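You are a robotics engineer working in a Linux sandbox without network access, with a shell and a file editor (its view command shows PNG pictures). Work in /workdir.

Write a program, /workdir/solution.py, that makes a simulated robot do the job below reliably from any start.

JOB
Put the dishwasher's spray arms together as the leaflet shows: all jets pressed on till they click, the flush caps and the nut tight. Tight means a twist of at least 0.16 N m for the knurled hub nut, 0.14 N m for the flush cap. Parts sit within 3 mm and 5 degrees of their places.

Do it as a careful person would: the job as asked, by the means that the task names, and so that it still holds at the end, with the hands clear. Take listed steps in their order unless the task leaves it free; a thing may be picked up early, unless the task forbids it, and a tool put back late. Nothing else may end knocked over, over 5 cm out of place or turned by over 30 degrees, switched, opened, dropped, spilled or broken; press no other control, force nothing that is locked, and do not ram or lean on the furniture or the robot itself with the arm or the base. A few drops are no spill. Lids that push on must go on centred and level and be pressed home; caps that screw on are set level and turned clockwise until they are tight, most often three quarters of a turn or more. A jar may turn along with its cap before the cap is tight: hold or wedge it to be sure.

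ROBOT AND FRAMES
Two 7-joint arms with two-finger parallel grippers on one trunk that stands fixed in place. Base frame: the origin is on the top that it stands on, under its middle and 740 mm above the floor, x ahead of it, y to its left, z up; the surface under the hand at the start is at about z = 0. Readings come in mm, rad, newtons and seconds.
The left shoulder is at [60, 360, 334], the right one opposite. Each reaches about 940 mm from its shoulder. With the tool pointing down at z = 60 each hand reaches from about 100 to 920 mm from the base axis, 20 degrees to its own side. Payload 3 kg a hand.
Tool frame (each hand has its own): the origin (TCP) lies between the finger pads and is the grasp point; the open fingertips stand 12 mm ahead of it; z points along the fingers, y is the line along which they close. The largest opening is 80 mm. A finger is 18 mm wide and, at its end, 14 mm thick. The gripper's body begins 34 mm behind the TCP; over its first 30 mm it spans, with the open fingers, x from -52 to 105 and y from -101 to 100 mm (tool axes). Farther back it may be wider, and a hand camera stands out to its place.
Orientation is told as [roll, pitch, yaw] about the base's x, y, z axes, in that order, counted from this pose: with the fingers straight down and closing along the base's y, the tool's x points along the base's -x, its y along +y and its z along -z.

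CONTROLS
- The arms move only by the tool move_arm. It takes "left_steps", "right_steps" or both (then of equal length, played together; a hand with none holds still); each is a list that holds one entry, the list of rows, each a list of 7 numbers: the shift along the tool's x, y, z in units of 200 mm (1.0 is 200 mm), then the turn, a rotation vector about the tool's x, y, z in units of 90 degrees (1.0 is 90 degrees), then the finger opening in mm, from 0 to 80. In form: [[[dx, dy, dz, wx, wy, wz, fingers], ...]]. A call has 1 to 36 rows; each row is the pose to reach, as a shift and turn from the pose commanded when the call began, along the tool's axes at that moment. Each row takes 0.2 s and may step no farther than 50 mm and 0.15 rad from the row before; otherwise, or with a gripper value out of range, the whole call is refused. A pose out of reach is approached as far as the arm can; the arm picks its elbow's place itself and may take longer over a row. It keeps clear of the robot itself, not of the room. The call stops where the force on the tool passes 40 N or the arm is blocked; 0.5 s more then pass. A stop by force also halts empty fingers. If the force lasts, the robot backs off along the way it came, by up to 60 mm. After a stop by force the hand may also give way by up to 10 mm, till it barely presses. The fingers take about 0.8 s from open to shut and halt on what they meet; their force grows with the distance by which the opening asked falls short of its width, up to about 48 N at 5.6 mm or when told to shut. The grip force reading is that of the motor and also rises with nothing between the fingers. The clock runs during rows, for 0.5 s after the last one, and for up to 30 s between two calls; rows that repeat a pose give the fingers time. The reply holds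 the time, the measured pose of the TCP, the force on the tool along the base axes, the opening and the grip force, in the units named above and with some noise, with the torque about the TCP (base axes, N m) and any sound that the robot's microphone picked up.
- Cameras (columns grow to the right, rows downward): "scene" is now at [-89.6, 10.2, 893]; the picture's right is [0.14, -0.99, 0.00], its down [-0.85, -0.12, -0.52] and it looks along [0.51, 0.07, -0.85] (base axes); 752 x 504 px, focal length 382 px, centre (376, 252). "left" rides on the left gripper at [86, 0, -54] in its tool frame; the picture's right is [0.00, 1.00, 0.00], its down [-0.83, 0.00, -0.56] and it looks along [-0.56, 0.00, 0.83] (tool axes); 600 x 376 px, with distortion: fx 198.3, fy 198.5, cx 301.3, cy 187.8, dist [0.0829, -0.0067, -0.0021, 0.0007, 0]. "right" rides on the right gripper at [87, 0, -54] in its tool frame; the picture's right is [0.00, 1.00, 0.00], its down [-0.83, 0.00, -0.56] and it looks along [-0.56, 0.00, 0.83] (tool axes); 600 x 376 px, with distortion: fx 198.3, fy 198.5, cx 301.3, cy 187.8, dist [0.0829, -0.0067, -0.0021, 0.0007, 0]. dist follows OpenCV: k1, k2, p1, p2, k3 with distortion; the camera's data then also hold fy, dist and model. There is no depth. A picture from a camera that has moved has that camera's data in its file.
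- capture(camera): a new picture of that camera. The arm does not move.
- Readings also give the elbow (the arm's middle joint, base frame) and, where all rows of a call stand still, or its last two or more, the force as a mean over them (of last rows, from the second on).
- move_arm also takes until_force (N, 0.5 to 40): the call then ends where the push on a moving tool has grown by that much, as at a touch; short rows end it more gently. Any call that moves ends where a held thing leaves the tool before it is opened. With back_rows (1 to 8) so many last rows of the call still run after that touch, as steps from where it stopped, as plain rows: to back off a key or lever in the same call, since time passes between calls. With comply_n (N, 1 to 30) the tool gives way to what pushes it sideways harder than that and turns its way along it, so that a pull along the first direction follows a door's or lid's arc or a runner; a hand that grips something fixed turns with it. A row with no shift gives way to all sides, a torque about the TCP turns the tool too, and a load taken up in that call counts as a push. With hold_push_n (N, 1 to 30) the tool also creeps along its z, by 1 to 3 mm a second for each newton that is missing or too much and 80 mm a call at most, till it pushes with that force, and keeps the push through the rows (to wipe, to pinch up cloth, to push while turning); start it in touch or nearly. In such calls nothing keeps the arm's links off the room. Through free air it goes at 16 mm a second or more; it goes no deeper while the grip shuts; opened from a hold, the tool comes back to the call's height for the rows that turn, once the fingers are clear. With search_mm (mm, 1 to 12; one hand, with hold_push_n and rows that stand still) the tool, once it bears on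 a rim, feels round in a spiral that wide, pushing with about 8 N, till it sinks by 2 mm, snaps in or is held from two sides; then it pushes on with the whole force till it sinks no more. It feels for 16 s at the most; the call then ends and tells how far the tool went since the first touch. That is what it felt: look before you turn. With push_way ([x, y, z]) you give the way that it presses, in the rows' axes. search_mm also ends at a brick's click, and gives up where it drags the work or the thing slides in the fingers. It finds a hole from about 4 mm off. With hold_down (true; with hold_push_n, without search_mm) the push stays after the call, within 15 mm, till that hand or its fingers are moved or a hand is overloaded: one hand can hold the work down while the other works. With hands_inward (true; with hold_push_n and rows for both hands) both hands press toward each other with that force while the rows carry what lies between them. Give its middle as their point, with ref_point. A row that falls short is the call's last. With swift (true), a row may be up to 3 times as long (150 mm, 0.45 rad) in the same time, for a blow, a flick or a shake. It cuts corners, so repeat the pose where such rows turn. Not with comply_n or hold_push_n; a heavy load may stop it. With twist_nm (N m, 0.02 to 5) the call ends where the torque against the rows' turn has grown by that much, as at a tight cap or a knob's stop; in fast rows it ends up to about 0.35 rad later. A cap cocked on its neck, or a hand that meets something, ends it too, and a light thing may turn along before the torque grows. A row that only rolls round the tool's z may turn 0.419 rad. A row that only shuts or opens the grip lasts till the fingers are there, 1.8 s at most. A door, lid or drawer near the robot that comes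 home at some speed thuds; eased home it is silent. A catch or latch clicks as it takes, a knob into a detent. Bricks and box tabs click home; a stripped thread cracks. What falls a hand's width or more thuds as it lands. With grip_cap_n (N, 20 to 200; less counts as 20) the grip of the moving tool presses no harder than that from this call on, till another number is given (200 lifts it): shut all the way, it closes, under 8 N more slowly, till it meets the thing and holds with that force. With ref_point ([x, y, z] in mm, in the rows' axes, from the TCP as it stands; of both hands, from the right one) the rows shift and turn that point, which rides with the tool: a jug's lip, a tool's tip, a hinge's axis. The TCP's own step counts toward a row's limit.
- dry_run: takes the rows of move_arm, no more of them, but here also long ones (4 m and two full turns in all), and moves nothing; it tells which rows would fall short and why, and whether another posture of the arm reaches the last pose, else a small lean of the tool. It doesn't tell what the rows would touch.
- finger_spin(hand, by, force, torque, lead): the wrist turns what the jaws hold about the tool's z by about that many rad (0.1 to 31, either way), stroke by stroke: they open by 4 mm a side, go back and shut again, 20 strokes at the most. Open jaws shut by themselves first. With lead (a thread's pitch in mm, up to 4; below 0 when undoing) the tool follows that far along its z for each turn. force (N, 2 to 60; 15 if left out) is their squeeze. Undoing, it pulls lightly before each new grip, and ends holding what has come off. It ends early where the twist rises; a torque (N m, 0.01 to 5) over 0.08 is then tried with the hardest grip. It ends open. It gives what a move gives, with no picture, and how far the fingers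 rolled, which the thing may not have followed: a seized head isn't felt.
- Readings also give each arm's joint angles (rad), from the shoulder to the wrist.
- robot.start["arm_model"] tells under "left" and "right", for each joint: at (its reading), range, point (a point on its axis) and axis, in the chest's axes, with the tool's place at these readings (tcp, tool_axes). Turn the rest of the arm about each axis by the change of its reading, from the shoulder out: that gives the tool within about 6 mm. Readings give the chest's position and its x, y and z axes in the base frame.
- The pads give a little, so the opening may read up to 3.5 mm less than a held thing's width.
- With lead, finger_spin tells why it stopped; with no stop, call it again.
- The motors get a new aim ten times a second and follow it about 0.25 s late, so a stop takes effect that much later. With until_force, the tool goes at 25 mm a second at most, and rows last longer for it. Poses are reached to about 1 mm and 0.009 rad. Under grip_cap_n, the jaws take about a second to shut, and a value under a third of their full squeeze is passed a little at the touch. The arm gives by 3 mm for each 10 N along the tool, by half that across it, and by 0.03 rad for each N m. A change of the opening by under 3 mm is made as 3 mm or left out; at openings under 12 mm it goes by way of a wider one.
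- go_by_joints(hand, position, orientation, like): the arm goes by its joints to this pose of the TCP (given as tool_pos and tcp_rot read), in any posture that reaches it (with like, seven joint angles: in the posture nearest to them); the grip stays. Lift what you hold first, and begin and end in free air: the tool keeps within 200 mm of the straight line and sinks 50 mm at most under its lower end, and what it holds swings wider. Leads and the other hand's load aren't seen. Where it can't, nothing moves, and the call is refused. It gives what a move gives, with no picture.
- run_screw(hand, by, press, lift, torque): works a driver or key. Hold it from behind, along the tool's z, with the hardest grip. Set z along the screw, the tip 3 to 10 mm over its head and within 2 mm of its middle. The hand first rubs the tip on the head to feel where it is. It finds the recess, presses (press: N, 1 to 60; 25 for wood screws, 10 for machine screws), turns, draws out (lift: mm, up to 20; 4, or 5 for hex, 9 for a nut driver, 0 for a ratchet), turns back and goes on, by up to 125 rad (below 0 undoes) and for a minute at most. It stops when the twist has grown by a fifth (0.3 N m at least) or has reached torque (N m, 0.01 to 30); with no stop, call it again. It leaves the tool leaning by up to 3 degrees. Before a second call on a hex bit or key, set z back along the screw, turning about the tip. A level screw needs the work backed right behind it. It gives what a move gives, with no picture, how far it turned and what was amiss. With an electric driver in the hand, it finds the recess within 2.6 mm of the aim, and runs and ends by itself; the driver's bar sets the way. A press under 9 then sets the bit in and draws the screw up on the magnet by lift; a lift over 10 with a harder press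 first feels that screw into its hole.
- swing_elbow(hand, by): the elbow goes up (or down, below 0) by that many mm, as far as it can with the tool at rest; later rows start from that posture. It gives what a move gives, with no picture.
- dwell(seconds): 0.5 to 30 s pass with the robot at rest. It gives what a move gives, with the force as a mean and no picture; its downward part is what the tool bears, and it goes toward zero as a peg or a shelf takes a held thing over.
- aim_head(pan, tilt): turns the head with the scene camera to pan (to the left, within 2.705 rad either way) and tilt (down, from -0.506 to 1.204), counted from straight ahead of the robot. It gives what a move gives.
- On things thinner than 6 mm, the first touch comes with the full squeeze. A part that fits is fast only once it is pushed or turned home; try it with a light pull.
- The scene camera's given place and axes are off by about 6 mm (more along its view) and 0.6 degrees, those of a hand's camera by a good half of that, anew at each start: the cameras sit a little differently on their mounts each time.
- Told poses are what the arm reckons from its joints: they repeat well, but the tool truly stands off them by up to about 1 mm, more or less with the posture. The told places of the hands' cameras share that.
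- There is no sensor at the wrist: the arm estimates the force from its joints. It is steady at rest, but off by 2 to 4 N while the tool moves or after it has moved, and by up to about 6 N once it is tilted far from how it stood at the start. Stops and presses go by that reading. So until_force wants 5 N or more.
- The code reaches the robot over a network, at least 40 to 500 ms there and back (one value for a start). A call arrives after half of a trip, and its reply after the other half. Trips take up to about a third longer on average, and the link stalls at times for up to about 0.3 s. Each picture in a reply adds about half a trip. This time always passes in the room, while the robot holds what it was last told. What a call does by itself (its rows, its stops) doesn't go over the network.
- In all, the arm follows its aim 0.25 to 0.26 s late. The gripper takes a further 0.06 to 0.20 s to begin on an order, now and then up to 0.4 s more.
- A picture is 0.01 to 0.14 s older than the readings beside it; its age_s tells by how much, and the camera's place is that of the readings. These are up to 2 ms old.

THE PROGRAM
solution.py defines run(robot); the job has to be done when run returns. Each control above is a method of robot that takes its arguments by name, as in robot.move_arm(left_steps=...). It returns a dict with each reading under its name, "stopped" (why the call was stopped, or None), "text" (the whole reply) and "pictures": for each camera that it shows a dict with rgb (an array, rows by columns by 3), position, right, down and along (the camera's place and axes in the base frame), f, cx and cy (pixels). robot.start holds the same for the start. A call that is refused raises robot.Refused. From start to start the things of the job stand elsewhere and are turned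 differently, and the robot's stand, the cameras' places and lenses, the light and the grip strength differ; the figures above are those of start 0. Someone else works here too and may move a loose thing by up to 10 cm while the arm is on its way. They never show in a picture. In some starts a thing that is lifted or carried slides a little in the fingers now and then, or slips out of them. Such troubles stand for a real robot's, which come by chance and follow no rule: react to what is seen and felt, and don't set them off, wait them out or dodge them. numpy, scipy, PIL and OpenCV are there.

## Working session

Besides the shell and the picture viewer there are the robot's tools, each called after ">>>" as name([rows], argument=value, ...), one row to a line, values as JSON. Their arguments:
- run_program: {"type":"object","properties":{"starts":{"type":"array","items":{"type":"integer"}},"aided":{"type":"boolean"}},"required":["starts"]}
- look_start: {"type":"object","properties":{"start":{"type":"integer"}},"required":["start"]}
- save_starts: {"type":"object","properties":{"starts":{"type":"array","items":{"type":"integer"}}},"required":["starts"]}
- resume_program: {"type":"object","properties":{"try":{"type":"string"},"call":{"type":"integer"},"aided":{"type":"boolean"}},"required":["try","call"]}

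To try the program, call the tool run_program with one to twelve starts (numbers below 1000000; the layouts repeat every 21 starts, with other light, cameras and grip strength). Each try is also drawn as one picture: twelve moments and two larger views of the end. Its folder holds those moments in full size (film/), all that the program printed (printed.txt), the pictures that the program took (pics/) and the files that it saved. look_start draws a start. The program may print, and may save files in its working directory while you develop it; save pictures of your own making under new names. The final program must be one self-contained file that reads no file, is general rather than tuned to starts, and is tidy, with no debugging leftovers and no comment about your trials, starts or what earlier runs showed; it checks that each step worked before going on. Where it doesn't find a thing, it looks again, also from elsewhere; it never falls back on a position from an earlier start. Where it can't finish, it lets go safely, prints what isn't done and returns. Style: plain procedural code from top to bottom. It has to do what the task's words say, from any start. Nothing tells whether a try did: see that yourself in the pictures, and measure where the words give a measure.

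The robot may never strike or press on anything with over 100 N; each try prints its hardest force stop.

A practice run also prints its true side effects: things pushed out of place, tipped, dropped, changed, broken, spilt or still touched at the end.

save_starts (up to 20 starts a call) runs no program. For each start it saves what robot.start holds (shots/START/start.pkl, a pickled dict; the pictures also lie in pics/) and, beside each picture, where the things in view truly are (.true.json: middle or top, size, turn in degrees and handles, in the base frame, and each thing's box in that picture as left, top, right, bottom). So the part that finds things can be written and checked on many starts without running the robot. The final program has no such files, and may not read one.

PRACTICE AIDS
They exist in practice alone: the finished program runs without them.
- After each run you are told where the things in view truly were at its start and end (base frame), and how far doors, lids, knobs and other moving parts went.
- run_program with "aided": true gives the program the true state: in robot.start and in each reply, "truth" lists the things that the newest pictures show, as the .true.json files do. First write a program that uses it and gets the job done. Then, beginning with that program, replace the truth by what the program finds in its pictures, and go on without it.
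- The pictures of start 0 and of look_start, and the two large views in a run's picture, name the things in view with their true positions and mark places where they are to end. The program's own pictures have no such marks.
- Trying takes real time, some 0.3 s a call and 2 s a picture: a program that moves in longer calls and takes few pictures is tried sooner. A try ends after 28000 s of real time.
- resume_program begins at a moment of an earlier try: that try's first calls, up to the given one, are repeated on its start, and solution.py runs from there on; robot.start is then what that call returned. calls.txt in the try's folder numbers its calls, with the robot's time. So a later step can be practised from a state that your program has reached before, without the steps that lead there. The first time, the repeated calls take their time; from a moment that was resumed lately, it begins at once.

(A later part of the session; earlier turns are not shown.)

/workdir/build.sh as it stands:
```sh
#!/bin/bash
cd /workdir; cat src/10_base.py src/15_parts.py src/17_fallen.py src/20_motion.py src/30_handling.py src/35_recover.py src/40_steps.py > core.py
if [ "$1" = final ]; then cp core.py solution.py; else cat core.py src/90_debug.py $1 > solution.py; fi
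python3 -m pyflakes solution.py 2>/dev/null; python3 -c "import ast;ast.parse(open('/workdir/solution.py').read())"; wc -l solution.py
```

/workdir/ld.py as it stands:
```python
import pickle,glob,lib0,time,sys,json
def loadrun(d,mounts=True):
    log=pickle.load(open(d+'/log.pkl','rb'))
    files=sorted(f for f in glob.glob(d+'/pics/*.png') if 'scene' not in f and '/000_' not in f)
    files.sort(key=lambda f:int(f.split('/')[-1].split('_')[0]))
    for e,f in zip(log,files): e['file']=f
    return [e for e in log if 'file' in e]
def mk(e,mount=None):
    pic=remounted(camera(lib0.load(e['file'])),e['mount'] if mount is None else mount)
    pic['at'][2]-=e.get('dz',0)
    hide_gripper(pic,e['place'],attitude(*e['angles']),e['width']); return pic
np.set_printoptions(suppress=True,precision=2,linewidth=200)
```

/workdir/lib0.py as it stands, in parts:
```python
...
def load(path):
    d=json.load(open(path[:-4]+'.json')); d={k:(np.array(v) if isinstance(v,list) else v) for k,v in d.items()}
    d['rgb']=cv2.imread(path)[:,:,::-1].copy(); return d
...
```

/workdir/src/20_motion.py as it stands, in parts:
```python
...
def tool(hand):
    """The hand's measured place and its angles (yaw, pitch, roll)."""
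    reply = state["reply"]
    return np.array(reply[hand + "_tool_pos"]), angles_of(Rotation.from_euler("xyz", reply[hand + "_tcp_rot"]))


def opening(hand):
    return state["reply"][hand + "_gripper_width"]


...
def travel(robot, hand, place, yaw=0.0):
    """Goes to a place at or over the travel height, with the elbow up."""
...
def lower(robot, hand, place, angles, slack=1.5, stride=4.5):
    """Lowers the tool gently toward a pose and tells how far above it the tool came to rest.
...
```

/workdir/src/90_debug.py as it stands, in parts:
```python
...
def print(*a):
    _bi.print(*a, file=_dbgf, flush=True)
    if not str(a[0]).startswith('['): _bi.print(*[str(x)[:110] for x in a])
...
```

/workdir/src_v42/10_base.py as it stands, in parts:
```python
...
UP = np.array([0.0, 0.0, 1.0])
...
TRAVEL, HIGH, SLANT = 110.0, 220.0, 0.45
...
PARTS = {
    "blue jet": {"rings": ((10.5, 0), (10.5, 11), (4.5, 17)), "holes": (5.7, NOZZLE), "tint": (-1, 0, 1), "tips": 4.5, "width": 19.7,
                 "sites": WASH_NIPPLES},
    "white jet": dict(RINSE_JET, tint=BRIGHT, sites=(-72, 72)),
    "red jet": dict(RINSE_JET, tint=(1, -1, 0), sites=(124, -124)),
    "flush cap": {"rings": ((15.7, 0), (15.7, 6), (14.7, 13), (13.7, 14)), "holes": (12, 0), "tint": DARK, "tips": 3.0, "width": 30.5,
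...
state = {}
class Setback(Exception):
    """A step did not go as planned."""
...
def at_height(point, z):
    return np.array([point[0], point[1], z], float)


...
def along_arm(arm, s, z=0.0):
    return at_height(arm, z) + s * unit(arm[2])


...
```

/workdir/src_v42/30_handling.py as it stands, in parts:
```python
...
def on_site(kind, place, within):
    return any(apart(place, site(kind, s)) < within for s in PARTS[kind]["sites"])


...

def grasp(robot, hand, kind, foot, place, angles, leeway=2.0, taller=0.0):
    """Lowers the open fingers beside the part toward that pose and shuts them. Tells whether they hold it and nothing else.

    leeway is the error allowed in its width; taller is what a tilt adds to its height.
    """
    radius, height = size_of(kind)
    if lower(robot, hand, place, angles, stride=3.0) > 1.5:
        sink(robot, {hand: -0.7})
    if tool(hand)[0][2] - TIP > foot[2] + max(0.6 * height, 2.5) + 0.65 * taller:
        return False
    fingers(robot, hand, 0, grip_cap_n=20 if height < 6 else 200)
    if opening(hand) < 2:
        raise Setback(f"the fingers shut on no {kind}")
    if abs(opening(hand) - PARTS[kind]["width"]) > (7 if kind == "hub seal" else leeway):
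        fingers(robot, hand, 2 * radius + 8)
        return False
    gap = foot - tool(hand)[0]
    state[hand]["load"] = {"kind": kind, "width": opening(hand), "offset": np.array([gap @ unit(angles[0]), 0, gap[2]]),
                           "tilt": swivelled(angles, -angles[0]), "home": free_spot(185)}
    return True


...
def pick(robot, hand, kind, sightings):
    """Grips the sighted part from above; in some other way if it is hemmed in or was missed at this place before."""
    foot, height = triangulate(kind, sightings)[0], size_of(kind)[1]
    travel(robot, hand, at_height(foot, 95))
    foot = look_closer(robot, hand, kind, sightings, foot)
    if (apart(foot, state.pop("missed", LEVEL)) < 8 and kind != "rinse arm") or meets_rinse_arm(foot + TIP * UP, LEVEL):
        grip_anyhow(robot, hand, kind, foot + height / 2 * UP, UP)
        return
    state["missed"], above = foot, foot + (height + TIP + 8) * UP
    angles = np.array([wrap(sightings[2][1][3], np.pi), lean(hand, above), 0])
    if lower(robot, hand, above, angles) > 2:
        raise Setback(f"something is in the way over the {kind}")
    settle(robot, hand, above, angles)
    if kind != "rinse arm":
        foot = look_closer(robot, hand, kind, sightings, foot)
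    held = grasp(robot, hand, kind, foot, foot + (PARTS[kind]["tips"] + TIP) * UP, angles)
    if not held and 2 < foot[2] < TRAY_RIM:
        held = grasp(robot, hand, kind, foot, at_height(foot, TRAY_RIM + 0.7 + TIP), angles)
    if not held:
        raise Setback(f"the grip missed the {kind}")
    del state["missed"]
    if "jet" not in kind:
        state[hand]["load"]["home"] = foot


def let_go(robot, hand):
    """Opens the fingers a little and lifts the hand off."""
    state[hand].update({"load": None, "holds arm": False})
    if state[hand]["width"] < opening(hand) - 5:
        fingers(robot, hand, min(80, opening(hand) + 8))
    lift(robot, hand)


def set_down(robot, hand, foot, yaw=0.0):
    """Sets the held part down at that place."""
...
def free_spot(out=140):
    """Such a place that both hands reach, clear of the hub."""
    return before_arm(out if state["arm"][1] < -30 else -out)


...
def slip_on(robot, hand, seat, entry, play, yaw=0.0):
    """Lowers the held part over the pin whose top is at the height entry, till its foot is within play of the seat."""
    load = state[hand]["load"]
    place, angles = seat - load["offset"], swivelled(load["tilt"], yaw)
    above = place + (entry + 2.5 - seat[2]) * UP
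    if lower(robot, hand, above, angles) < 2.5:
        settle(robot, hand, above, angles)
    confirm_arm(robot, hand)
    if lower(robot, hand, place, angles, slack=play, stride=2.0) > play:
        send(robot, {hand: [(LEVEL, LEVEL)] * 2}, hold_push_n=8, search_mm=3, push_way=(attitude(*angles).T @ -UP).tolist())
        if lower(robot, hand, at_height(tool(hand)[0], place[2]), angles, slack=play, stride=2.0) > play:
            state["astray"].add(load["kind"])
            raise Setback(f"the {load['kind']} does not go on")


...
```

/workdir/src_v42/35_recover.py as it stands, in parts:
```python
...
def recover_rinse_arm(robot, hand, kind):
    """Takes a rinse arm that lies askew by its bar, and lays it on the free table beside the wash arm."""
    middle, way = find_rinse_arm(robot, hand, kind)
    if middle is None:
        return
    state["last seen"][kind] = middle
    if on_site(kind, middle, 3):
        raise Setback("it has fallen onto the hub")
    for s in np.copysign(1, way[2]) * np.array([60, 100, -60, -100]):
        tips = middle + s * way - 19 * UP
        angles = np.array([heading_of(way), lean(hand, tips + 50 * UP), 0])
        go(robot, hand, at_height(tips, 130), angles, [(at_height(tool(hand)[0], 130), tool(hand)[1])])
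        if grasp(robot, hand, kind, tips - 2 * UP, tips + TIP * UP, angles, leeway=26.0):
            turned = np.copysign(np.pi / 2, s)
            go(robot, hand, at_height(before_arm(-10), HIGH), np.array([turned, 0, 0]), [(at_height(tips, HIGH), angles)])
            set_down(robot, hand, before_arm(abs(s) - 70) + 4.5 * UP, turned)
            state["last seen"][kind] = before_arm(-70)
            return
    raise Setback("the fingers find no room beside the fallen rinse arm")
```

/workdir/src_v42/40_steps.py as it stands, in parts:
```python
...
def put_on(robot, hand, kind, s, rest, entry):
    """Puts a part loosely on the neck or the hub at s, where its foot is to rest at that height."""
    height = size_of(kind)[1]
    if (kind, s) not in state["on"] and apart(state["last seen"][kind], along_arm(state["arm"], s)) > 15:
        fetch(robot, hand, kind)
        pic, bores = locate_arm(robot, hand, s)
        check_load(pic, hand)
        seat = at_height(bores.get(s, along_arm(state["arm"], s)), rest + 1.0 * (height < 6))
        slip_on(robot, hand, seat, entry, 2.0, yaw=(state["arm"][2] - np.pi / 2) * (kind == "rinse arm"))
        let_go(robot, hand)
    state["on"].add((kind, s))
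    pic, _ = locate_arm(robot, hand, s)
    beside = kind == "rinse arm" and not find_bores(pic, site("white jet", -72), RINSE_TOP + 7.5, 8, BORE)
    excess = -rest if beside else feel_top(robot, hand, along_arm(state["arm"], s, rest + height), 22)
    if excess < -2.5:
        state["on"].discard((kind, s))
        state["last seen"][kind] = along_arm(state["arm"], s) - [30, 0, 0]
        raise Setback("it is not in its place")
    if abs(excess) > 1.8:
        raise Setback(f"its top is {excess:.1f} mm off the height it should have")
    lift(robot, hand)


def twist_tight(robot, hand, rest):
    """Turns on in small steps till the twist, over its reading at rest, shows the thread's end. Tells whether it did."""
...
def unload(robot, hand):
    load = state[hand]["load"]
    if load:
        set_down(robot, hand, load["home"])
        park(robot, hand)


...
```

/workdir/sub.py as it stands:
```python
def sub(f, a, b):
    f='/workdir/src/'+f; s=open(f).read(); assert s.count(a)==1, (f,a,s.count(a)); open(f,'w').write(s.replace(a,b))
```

```bash
cd /workdir && for f in runs/0[34]*/dbg.txt; do awk -v f=$f '/find_rinse_arm/{a=1; pose=$0} a&&/fingers  right 0 /{match($0,/w=[0-9.]+/); w=substr($0,RSTART,RLENGTH); match(pose,/-> .*/); p=substr(pose,RSTART,RLENGTH); match($0,/p=\[[^]]*\]/); print f, w, p, substr($0,RSTART,RLENGTH); a=0}' $f; done
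```

```text
runs/042_start117/dbg.txt w=24.2 -> ([ 470.85 -129.49   30.92],[ 1.   -0.02  0.05])  p=[ 530.8 -130.5   26.7]
runs/042_start118/dbg.txt w=26.0 -> ([ 476.65 -227.42   23.21],[ 1.   0.1 -0. ])  p=[ 377.2 -237.2   16.9]
runs/042_start121/dbg.txt w=19.5 -> ([ 472.13 -294.57   27.23],[ 1.   -0.01  0.  ])  p=[ 532.6 -295.4   21.3]
runs/042_start122/dbg.txt w=19.7 -> ([464.94 -86.52  54.  ],[0.97 0.04 0.23])  p=[522.8 -84.4  61.3]
runs/042_start123/dbg.txt w=19.8 -> ([476.68 -15.76  42.29],[ 0.96 -0.24 -0.14])  p=[418.9  -1.3  43.9]
runs/042_start124/dbg.txt w=19.7 -> ([ 470.13 -389.63   27.79],[ 1. -0. -0.])  p=[ 409.1 -389.9   20.7]
runs/042_start125/dbg.txt w=19.8 -> ([ 476.58 -187.9    27.7 ],[ 1.   -0.02  0.  ])  p=[ 536.4 -188.9   21. ]
runs/042_start130/dbg.txt w=19.7 -> ([ 432.04 -149.72   42.75],[ 0.93  0.35 -0.14])  p=[ 377.5 -170.5   46.3]
runs/042_start134/dbg.txt w=19.6 -> ([ 446.33 -339.09   27.15],[1.   0.02 0.01])  p=[ 506.  -338.    21.2]
```

```bash
cd /workdir && awk '/===== put on the rinse arm/{f=1} f' runs/042_start117/dbg.txt | cut -c1-200 | grep -v spot_rinse | head -40; for f in runs/0[23]*/dbg.txt runs/04[01]*/dbg.txt; do grep -B1 "grasp  right rinse arm" $f | grep -o "w=[0-9.]*" ; done | sort | uniq -c; python3 - <<'EOF'
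exec(open('core.py').read()); exec(open('ld.py').read())
log=loadrun('runs/042_start118')
ims=[]
for e in log:
    if e['call'] in (637,):
        print(e['file'], [t for t in e['truth'] if t['name'] in ('rinse arm',) or 'tray' in t['name']])
        pic=mk(e); im=np.clip(pic['rgb']*1.3,0,255).astype(np.uint8)
        cv2.imwrite('v/a.png',cv2.resize(im,None,fx=2,fy=2,interpolation=cv2.INTER_CUBIC)[...,::-1])
EOF
```

```text
[  906.2 #628] ===== put on the rinse arm (cpu 44)
[  911.9 #634] closer rinse arm [ 468.02 -181.79    4.  ] tri [ 468.54 -181.96    3.39] 0.26
[  915.2 #635] lower  right [ 468.02 -181.79   40.4 ] [0.04 0.   0.  ] -> 0.40 p=[ 467.7 -182.3   40.8] F=[-1.4, 0.9, 0.4] Tz=0.2 w=48.0 gf=0.0
[  920.4 #640] lower  right [ 468.02 -181.79   24.9 ] [0.04 0.   0.  ] -> -0.30 p=[ 468.1 -181.2   24.6] F=[-1.4, -0.9, 0.7] Tz=0.13 w=48.0 gf=0.0
[  922.0 #641] fingers  right 0 -> None p=[ 468.1 -181.4   24.6] F=[-1.2, -1.0, 0.7] Tz=0.15 w=39.4 gf=45.8
[  922.0 #641] grasp  right rinse arm [ 468.02 -181.79    4.  ] [ 468.02 -181.79   24.9 ] [0.04 0.   0.  ] -> True 
[  922.0 #641] take  right rinse arm -> right 
[  923.2 #642] INJECT rinse arm row 1 of 9 from [ 467.4 -181.4  109.8] 
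put on the rinse arm: the rinse arm slipped out of the fingers
[  933.2 #646] JOINTS right [0.604, -0.621, -0.648, 2.883, -0.492, 0.836, 0.393] -> [0.033, -0.52, 0.003, 2.902, 0.003, 0.756, 0.028] [386.6, -348.3, 220.5] None
[  936.5 #648] locate_arm  right 0 -> ({..},{..}) arm=[490.9 119.9] 90.1
put on the rinse arm: it is not in its place
[  988.2 #671] find_rinse_arm  right rinse arm -> ([ 470.85 -129.49   30.92],[ 1.   -0.02  0.05]) 
[  999.9 #674] lower  right [ 530.77 -130.42   27.42] [-0.02  0.    0.  ] -> -0.22 p=[ 530.9 -130.7   27.2] F=[-1.6, -0.1, 1.5] Tz=0.13 w=48.4 gf=0.1
[ 1001.7 #675] fingers  right 0 -> None p=[ 530.8 -130.5   26.7] F=[-1.1, -0.9, -0.1] Tz=0.1 w=24.2 gf=46.2
[ 1001.7 #675] grasp  right rinse arm [ 530.77 -130.42   13.02] [ 530.77 -130.42   27.42] [-0.02  0.    0.  ] -> True 
[ 1013.0 #678] lower  right [360.95 109.87  28.18] [1.57 0.   0.  ] -> 0.42 p=[361.1 109.3  28.6] F=[-1.4, 0.9, -1.5] Tz=0.16 w=24.2 gf=46.5
[ 1016.1 #680] lower  right [360.95 109.87  16.68] [1.57 0.   0.  ] -> 6.12 p=[360.3 110.1  22.8] F=[-1.5, -0.6, -2.2] Tz=0.15 w=24.2 gf=46.2
[ 1017.3 #681] fingers  right 32.20 -> None p=[360.3 110.1  22.8] F=[-1.1, -0.8, 0.1] Tz=0.14 w=32.2 gf=0.0
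[ 1024.8 #688] closer rinse arm [350.94  50.48   0.  ] tri [351.68  50.44  -1.24] 0.14
[ 1028.4 #689] lower  right [350.94  50.48  36.4 ] [1.51 0.   0.  ] -> -0.30 p=[350.6  51.   36.1] F=[-0.8, -1.2, 0.8] Tz=0.03 w=48.0 gf=0.0
[ 1032.7 #693] lower  right [350.94  50.48  20.9 ] [1.51 0.   0.  ] -> 0.30 p=[350.6  50.2  21.2] F=[-2.4, -0.1, -0.3] Tz=0.16 w=48.0 gf=0.1
[ 1034.3 #694] fingers  right 0 -> None p=[350.9  50.4  21.4] F=[-2.1, -0.1, 0.0] Tz=0.2 w=39.4 gf=46.0
[ 1034.3 #694] grasp  right rinse arm [350.94  50.48   0.  ] [350.94  50.48  20.9 ] [1.51 0.   0.  ] -> True 
[ 1034.3 #694] take  right rinse arm -> right 
[ 1038.8 #697] HELD rinse arm true-assumed [-0.1  0.2 -0.7] tilt 1
[ 1038.8 #697] locate_arm  right 0 -> ({..},{..}) arm=[490.9 119.8] 90.2
[ 1038.8 #697] check_load {..} right -> None 
[ 1041.6 #698] lower  right [490.84 119.75  73.9 ] [0. 0. 0.] -> 0.30 p=[491.1 119.4  74.2] F=[-1.4, -0.4, -1.1] Tz=0.14 w=39.4 gf=46.4
[ 1042.5 #700] HELD rinse arm true-assumed [ 0.2  0.2 -0.5] tilt 0
[ 1045.5 #701] lower  right [490.84 119.75  53.4 ] [0. 0. 0.] -> -0.10 p=[490.5 119.7  53.3] F=[-3.1, -0.6, 0.0] Tz=0.0 w=39.4 gf=46.4
[ 1046.6 #702] fingers  right 47.40 -> None p=[490.5 119.7  53.3] F=[-1.8, -0.1, 0.9] Tz=-0.02 w=47.4 gf=0.1
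[ 1047.6 #704] locate_arm  right 0 -> ({..},{..}) arm=[491.  119.9] 90.2
[ 1050.7 #705] lower  right [490.99 119.95  66.4 ] [0. 0. 0.] -> -0.50 p=[491.3 120.3  65.9] F=[-0.6, -0.2, -0.2] Tz=0.25 w=21.4 gf=0.0
[ 1052.6 #706] lower  right [490.99 119.95  56.4 ] [0. 0. 0.] -> 3.80 p=[490.6 120.2  60.2] F=[-1.6, -0.2, 1.7] Tz=0.16 w=21.7 gf=0.1
[ 1052.6 #706] feel_top  right [490.99 119.95  48.  ] 22 -> -0.20 p=[490.6 120.2  60.2] F=[-1.6, -0.2, 1.7] Tz=0.16 w=21.7 gf=0.1
[ 1053.7 #707] ===== put on the washer (cpu 51)
[ 1059.3 #713] closer washer [ 413.22 -271.02   12.  ] tri [ 412.51 -271.02   12.65] 0.35
[ 1063.0 #714] lower  right [ 413.22 -271.02   36.4 ] [0. 0. 0.] -> 0.00 p=[ 413.1 -271.3   36.4] F=[-2.2, -0.9, 0.5] Tz=0.09 w=37.5 gf=0.1
[ 1063.0 #715] closer washer [ 413.22 -271.02   12.  ] tri [ 412.57 -270.99   12.48] 0.32
      1 w=19.7
      2 w=19.8
      5 w=39.5
      8 w=39.6
      6 w=39.7
runs/042_start118/pics/694_right.png [{'name': 'rinse arm', 'centre': [476.0, -227.0, 11.0], 'size': [40.0, 276.0, 23.0], 'yaw': -84.0, 'tilt': 0, 'foot_top_z': [0.0, 23.0]}]grep: runs/04[01]*/dbg.txt: No such file or directory
```

View /workdir/v/a.png

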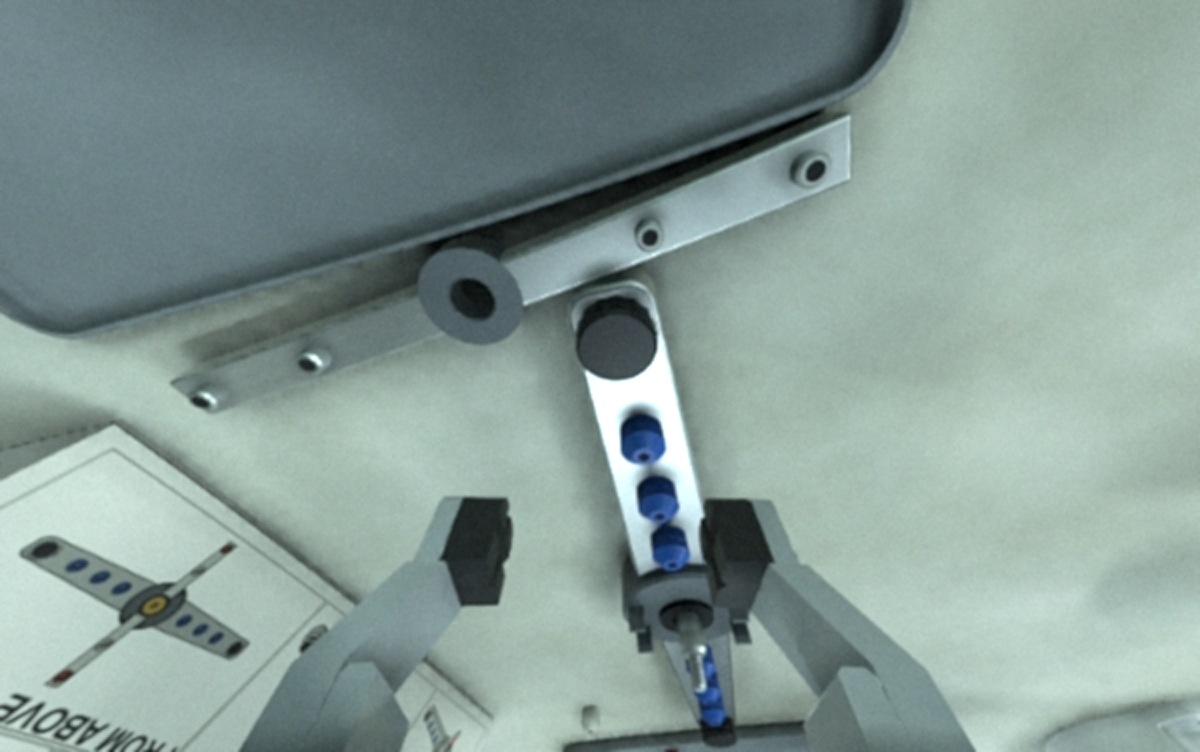

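```bash
cd /workdir && cat mkres.py && python3 - <<'EOF'
from sub import sub
sub('30_handling.py','''def grasp(robot, hand, kind, foot, place, angles, leeway=2.0, taller=0.0):
    """Lowers the open fingers beside the part toward that pose and shuts them. Tells whether they hold it and nothing else.

    leeway is the error allowed in its width; taller is what a tilt adds to its height.
    """''','''def grasp(robot, hand, kind, foot, place, angles, leeway=2.0, taller=0.0, width=None):
    """Lowers the open fingers beside the part toward that pose and shuts them. Tells whether they hold it and nothing else.

    leeway is the error allowed in its width, which may be given; taller is what a tilt adds to its height.
    """''')
sub('30_handling.py','''    if abs(opening(hand) - PARTS[kind]["width"]) > (7 if kind == "hub seal" else leeway):''','''    if abs(opening(hand) - (width or PARTS[kind]["width"])) > (7 if kind == "hub seal" else leeway):''')
sub('30_handling.py','''"home": free_spot(185)}''','''"home": (free_spot(185), 0.0)}''')
sub('30_handling.py','''        state[hand]["load"]["home"] = foot
''','''        state[hand]["load"]["home"] = foot, angles[0]
''')
sub('40_steps.py','''set_down(robot, hand, load["home"])''','''set_down(robot, hand, *load["home"])''')
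sub('30_handling.py','''        if lower(robot, hand, at_height(tool(hand)[0], place[2]), angles, slack=play, stride=2.0) > play:
''','''        if lower(robot, hand, at_height(tool(hand)[0], place[2]), angles, slack=play, stride=2.0) > max(play, (entry - seat[2]) / 3):
''')
sub('35_recover.py','''    if on_site(kind, middle, 3):
        raise Setback("it has fallen onto the hub")
    for s in np.copysign(1, way[2]) * np.array([60, 100, -60, -100]):
        tips = middle + s * way - 19 * UP
''','''    for width, s in itertools.product((48, 30), np.copysign(1, way[2]) * np.array([60, 100, -60, -100])):
        tips, state[hand]["width"] = middle + s * way - 19 * UP, width
''')
sub('35_recover.py','''angles, leeway=26.0):''','''angles, leeway=3.5, width=21.5):''')
sub('35_recover.py','''            return
    raise Setback("the fingers find no room beside the fallen rinse arm")
''','''            break
''')
sub('40_steps.py','''    if excess < -2.5:
        state["on"].discard((kind, s))
        state["last seen"][kind] = along_arm(state["arm"], s) - [30, 0, 0]
        raise Setback("it is not in its place")
    if abs(excess) > 1.8:
        raise Setback(f"its top is {excess:.1f} mm off the height it should have")
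''','''    if abs(excess) > 1.8:
        state["on"].discard((kind, s))
        state["astray"].add(kind)
        state["last seen"][kind] = along_arm(state["arm"], s) - [30, 0, 0]
        raise Setback("it is not in its place")
''')
EOF
grep -h "feel_top" runs/03[7-9]*/dbg.txt runs/042*/dbg.txt 2>/dev/null | sed -E 's/.* \[ *[-0-9.]+ +[-0-9.]+ +([0-9.]+) *\] ([0-9]+) -> ([-0-9.]+).*/\1 \2 \3/' | awk '{k=int($1)" "$2; n[k]++; if(!(k in mn)||$3<mn[k])mn[k]=$3; if(!(k in mx)||$3>mx[k])mx[k]=$3; v[k]=v[k]" "$3} END{for(k in n) print k, n[k], mn[k], mx[k], ":", substr(v[k],1,260)}'
```

```text
"""usage: mkres.py RUN 'step name' [extra.py]  -> builds solution.py that restores the state saved at that step"""
import sys,pickle,base64,subprocess
run,name=sys.argv[1:3]
S=pickle.load(open(f'runs/{run}/saved.pkl','rb'))
name=[k for k in S if name in k][0]
call,st=S[name]
txt=f'''
import base64 as _b
_ST=_pickle.loads(_b.b64decode({base64.b64encode(pickle.dumps(st))!r}))
_begin=begin
def begin(robot):
    state.update(_ST); state['reply']=robot.start; DBG['calls']={call}
    if 'after_restore' in globals(): after_restore(robot)
_plan=plan
def plan():
    p=_plan(); k=[s[0] for s in p].index({name!r}); return p[k:][:globals().get('NSTEPS',99)]
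'''
if len(sys.argv)>3: txt+=open(sys.argv[3]).read()
open('/tmp/res.py','w').write(txt)
subprocess.run(['./build.sh','/tmp/res.py'])
print(run,name,'call',call)
48 22 20 -0.50 9.80 :  -0.50 0.20 -0.10 0.20 0.50 -0.20 -0.40 -0.30 9.80 9.50 9.70 9.60 9.70 9.80 9.60 -0.20 0.00 0.10 -0.40 -0.10
32 22 17 -3.70 0.70 :  -0.50 0.00 0.10 0.60 0.10 -3.70 0.70 -0.20 -0.10 -0.50 -0.10 -0.30 -0.30 0.10 0.30 -0.10 -0.30
52 22 14 -3.80 0.50 :  -0.30 0.20 -0.20 0.10 0.50 0.00 -0.30 0.00 -0.20 -0.20 -3.80 0.10 -0.30 0.00
38 22 30 -0.30 0.70 :  -0.20 -0.10 0.20 -0.20 0.20 -0.20 0.10 0.00 0.60 0.70 0.00 -0.20 0.10 0.20 0.10 -0.10 0.20 0.00 -0.10 0.50 0.10 -0.30 0.10 0.10 -0.10 0.50 -0.20 0.30 0.20 0.30
65 0 2 -1.00 0.30 :  -1.00 0.30
66 22 13 0.30 0.90 :  0.30 0.40 0.60 0.40 0.90 0.40 0.30 0.50 0.30 0.40 0.60 0.60 0.40
34 22 30 -0.20 0.40 :  -0.20 0.20 0.00 0.00 0.00 -0.20 0.30 0.00 0.30 0.00 0.20 -0.10 -0.10 0.20 -0.10 -0.10 0.10 -0.10 -0.10 0.30 0.00 0.00 0.30 0.20 0.10 0.40 0.10 0.10 0.20 0.40
74 22 15 -4.30 0.20 :  -0.50 -0.10 -0.10 0.00 0.20 -0.10 -0.40 -0.10 -3.20 -0.20 -0.30 -4.30 -0.10 -0.20 -0.20
37 0 1 1.10 1.10 :  1.10
```

```bash
cd /workdir && cat > rinse_exp.py <<'EOF'

# ---- practice only: the rinse arm is let go turned on the hub, dropped by the tray's rim, or hangs lower than believed
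_plan = plan
def plan():
    return [s for s in _plan() if 'calibrate' in s[0] or 'hub seal' in s[0] or 'rinse arm' in s[0] or 'washer' in s[0]]
EXP = {'done': False}
_slip_on, _fetch = slip_on, fetch
def _mode(robot): return int(abs(robot.start['left_tool_pos'][0]) * 10) % 4
def slip_on(robot, hand, seat, entry, play, yaw=0.0):
    if state[hand]['load']['kind'] == 'rinse arm' and not EXP['done']:
        EXP['done'] = True
        rng = np.random.default_rng(int(abs(robot.start['left_tool_pos'][1]) * 10))
        if _mode(robot) in (0, 1):
            turn = rng.choice([-1, 1]) * (rng.uniform(0.12, 0.2) if _mode(robot) else rng.uniform(0.2, 0.7))
            print('INJECT turned by', turn)
            return _slip_on(robot, hand, seat + 11 * UP, entry, play, yaw + turn)
        if _mode(robot) == 2:
            print('INJECT offset'); state[hand]['load']['offset'][2] += 7
    return _slip_on(robot, hand, seat, entry, play, yaw)
def fetch(robot, hand, kind):
    _fetch(robot, hand, kind)
    if kind == 'rinse arm' and not EXP['done'] and _mode(robot) == 3:
        EXP['done'] = True
        place = tool(hand)[0] + [0, 66, 0]
        print('INJECT beside the rim')
        travel(robot, hand, at_height(place, TRAVEL), 0.08)
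        lower(robot, hand, at_height(place, 30), tool(hand)[1])
        let_go(robot, hand)
        state['astray'].add(kind); state['last seen'][kind] = place
        raise Setback('dropped')
EOF
./build.sh rinse_exp.py
```

```text
1506 solution.py
```

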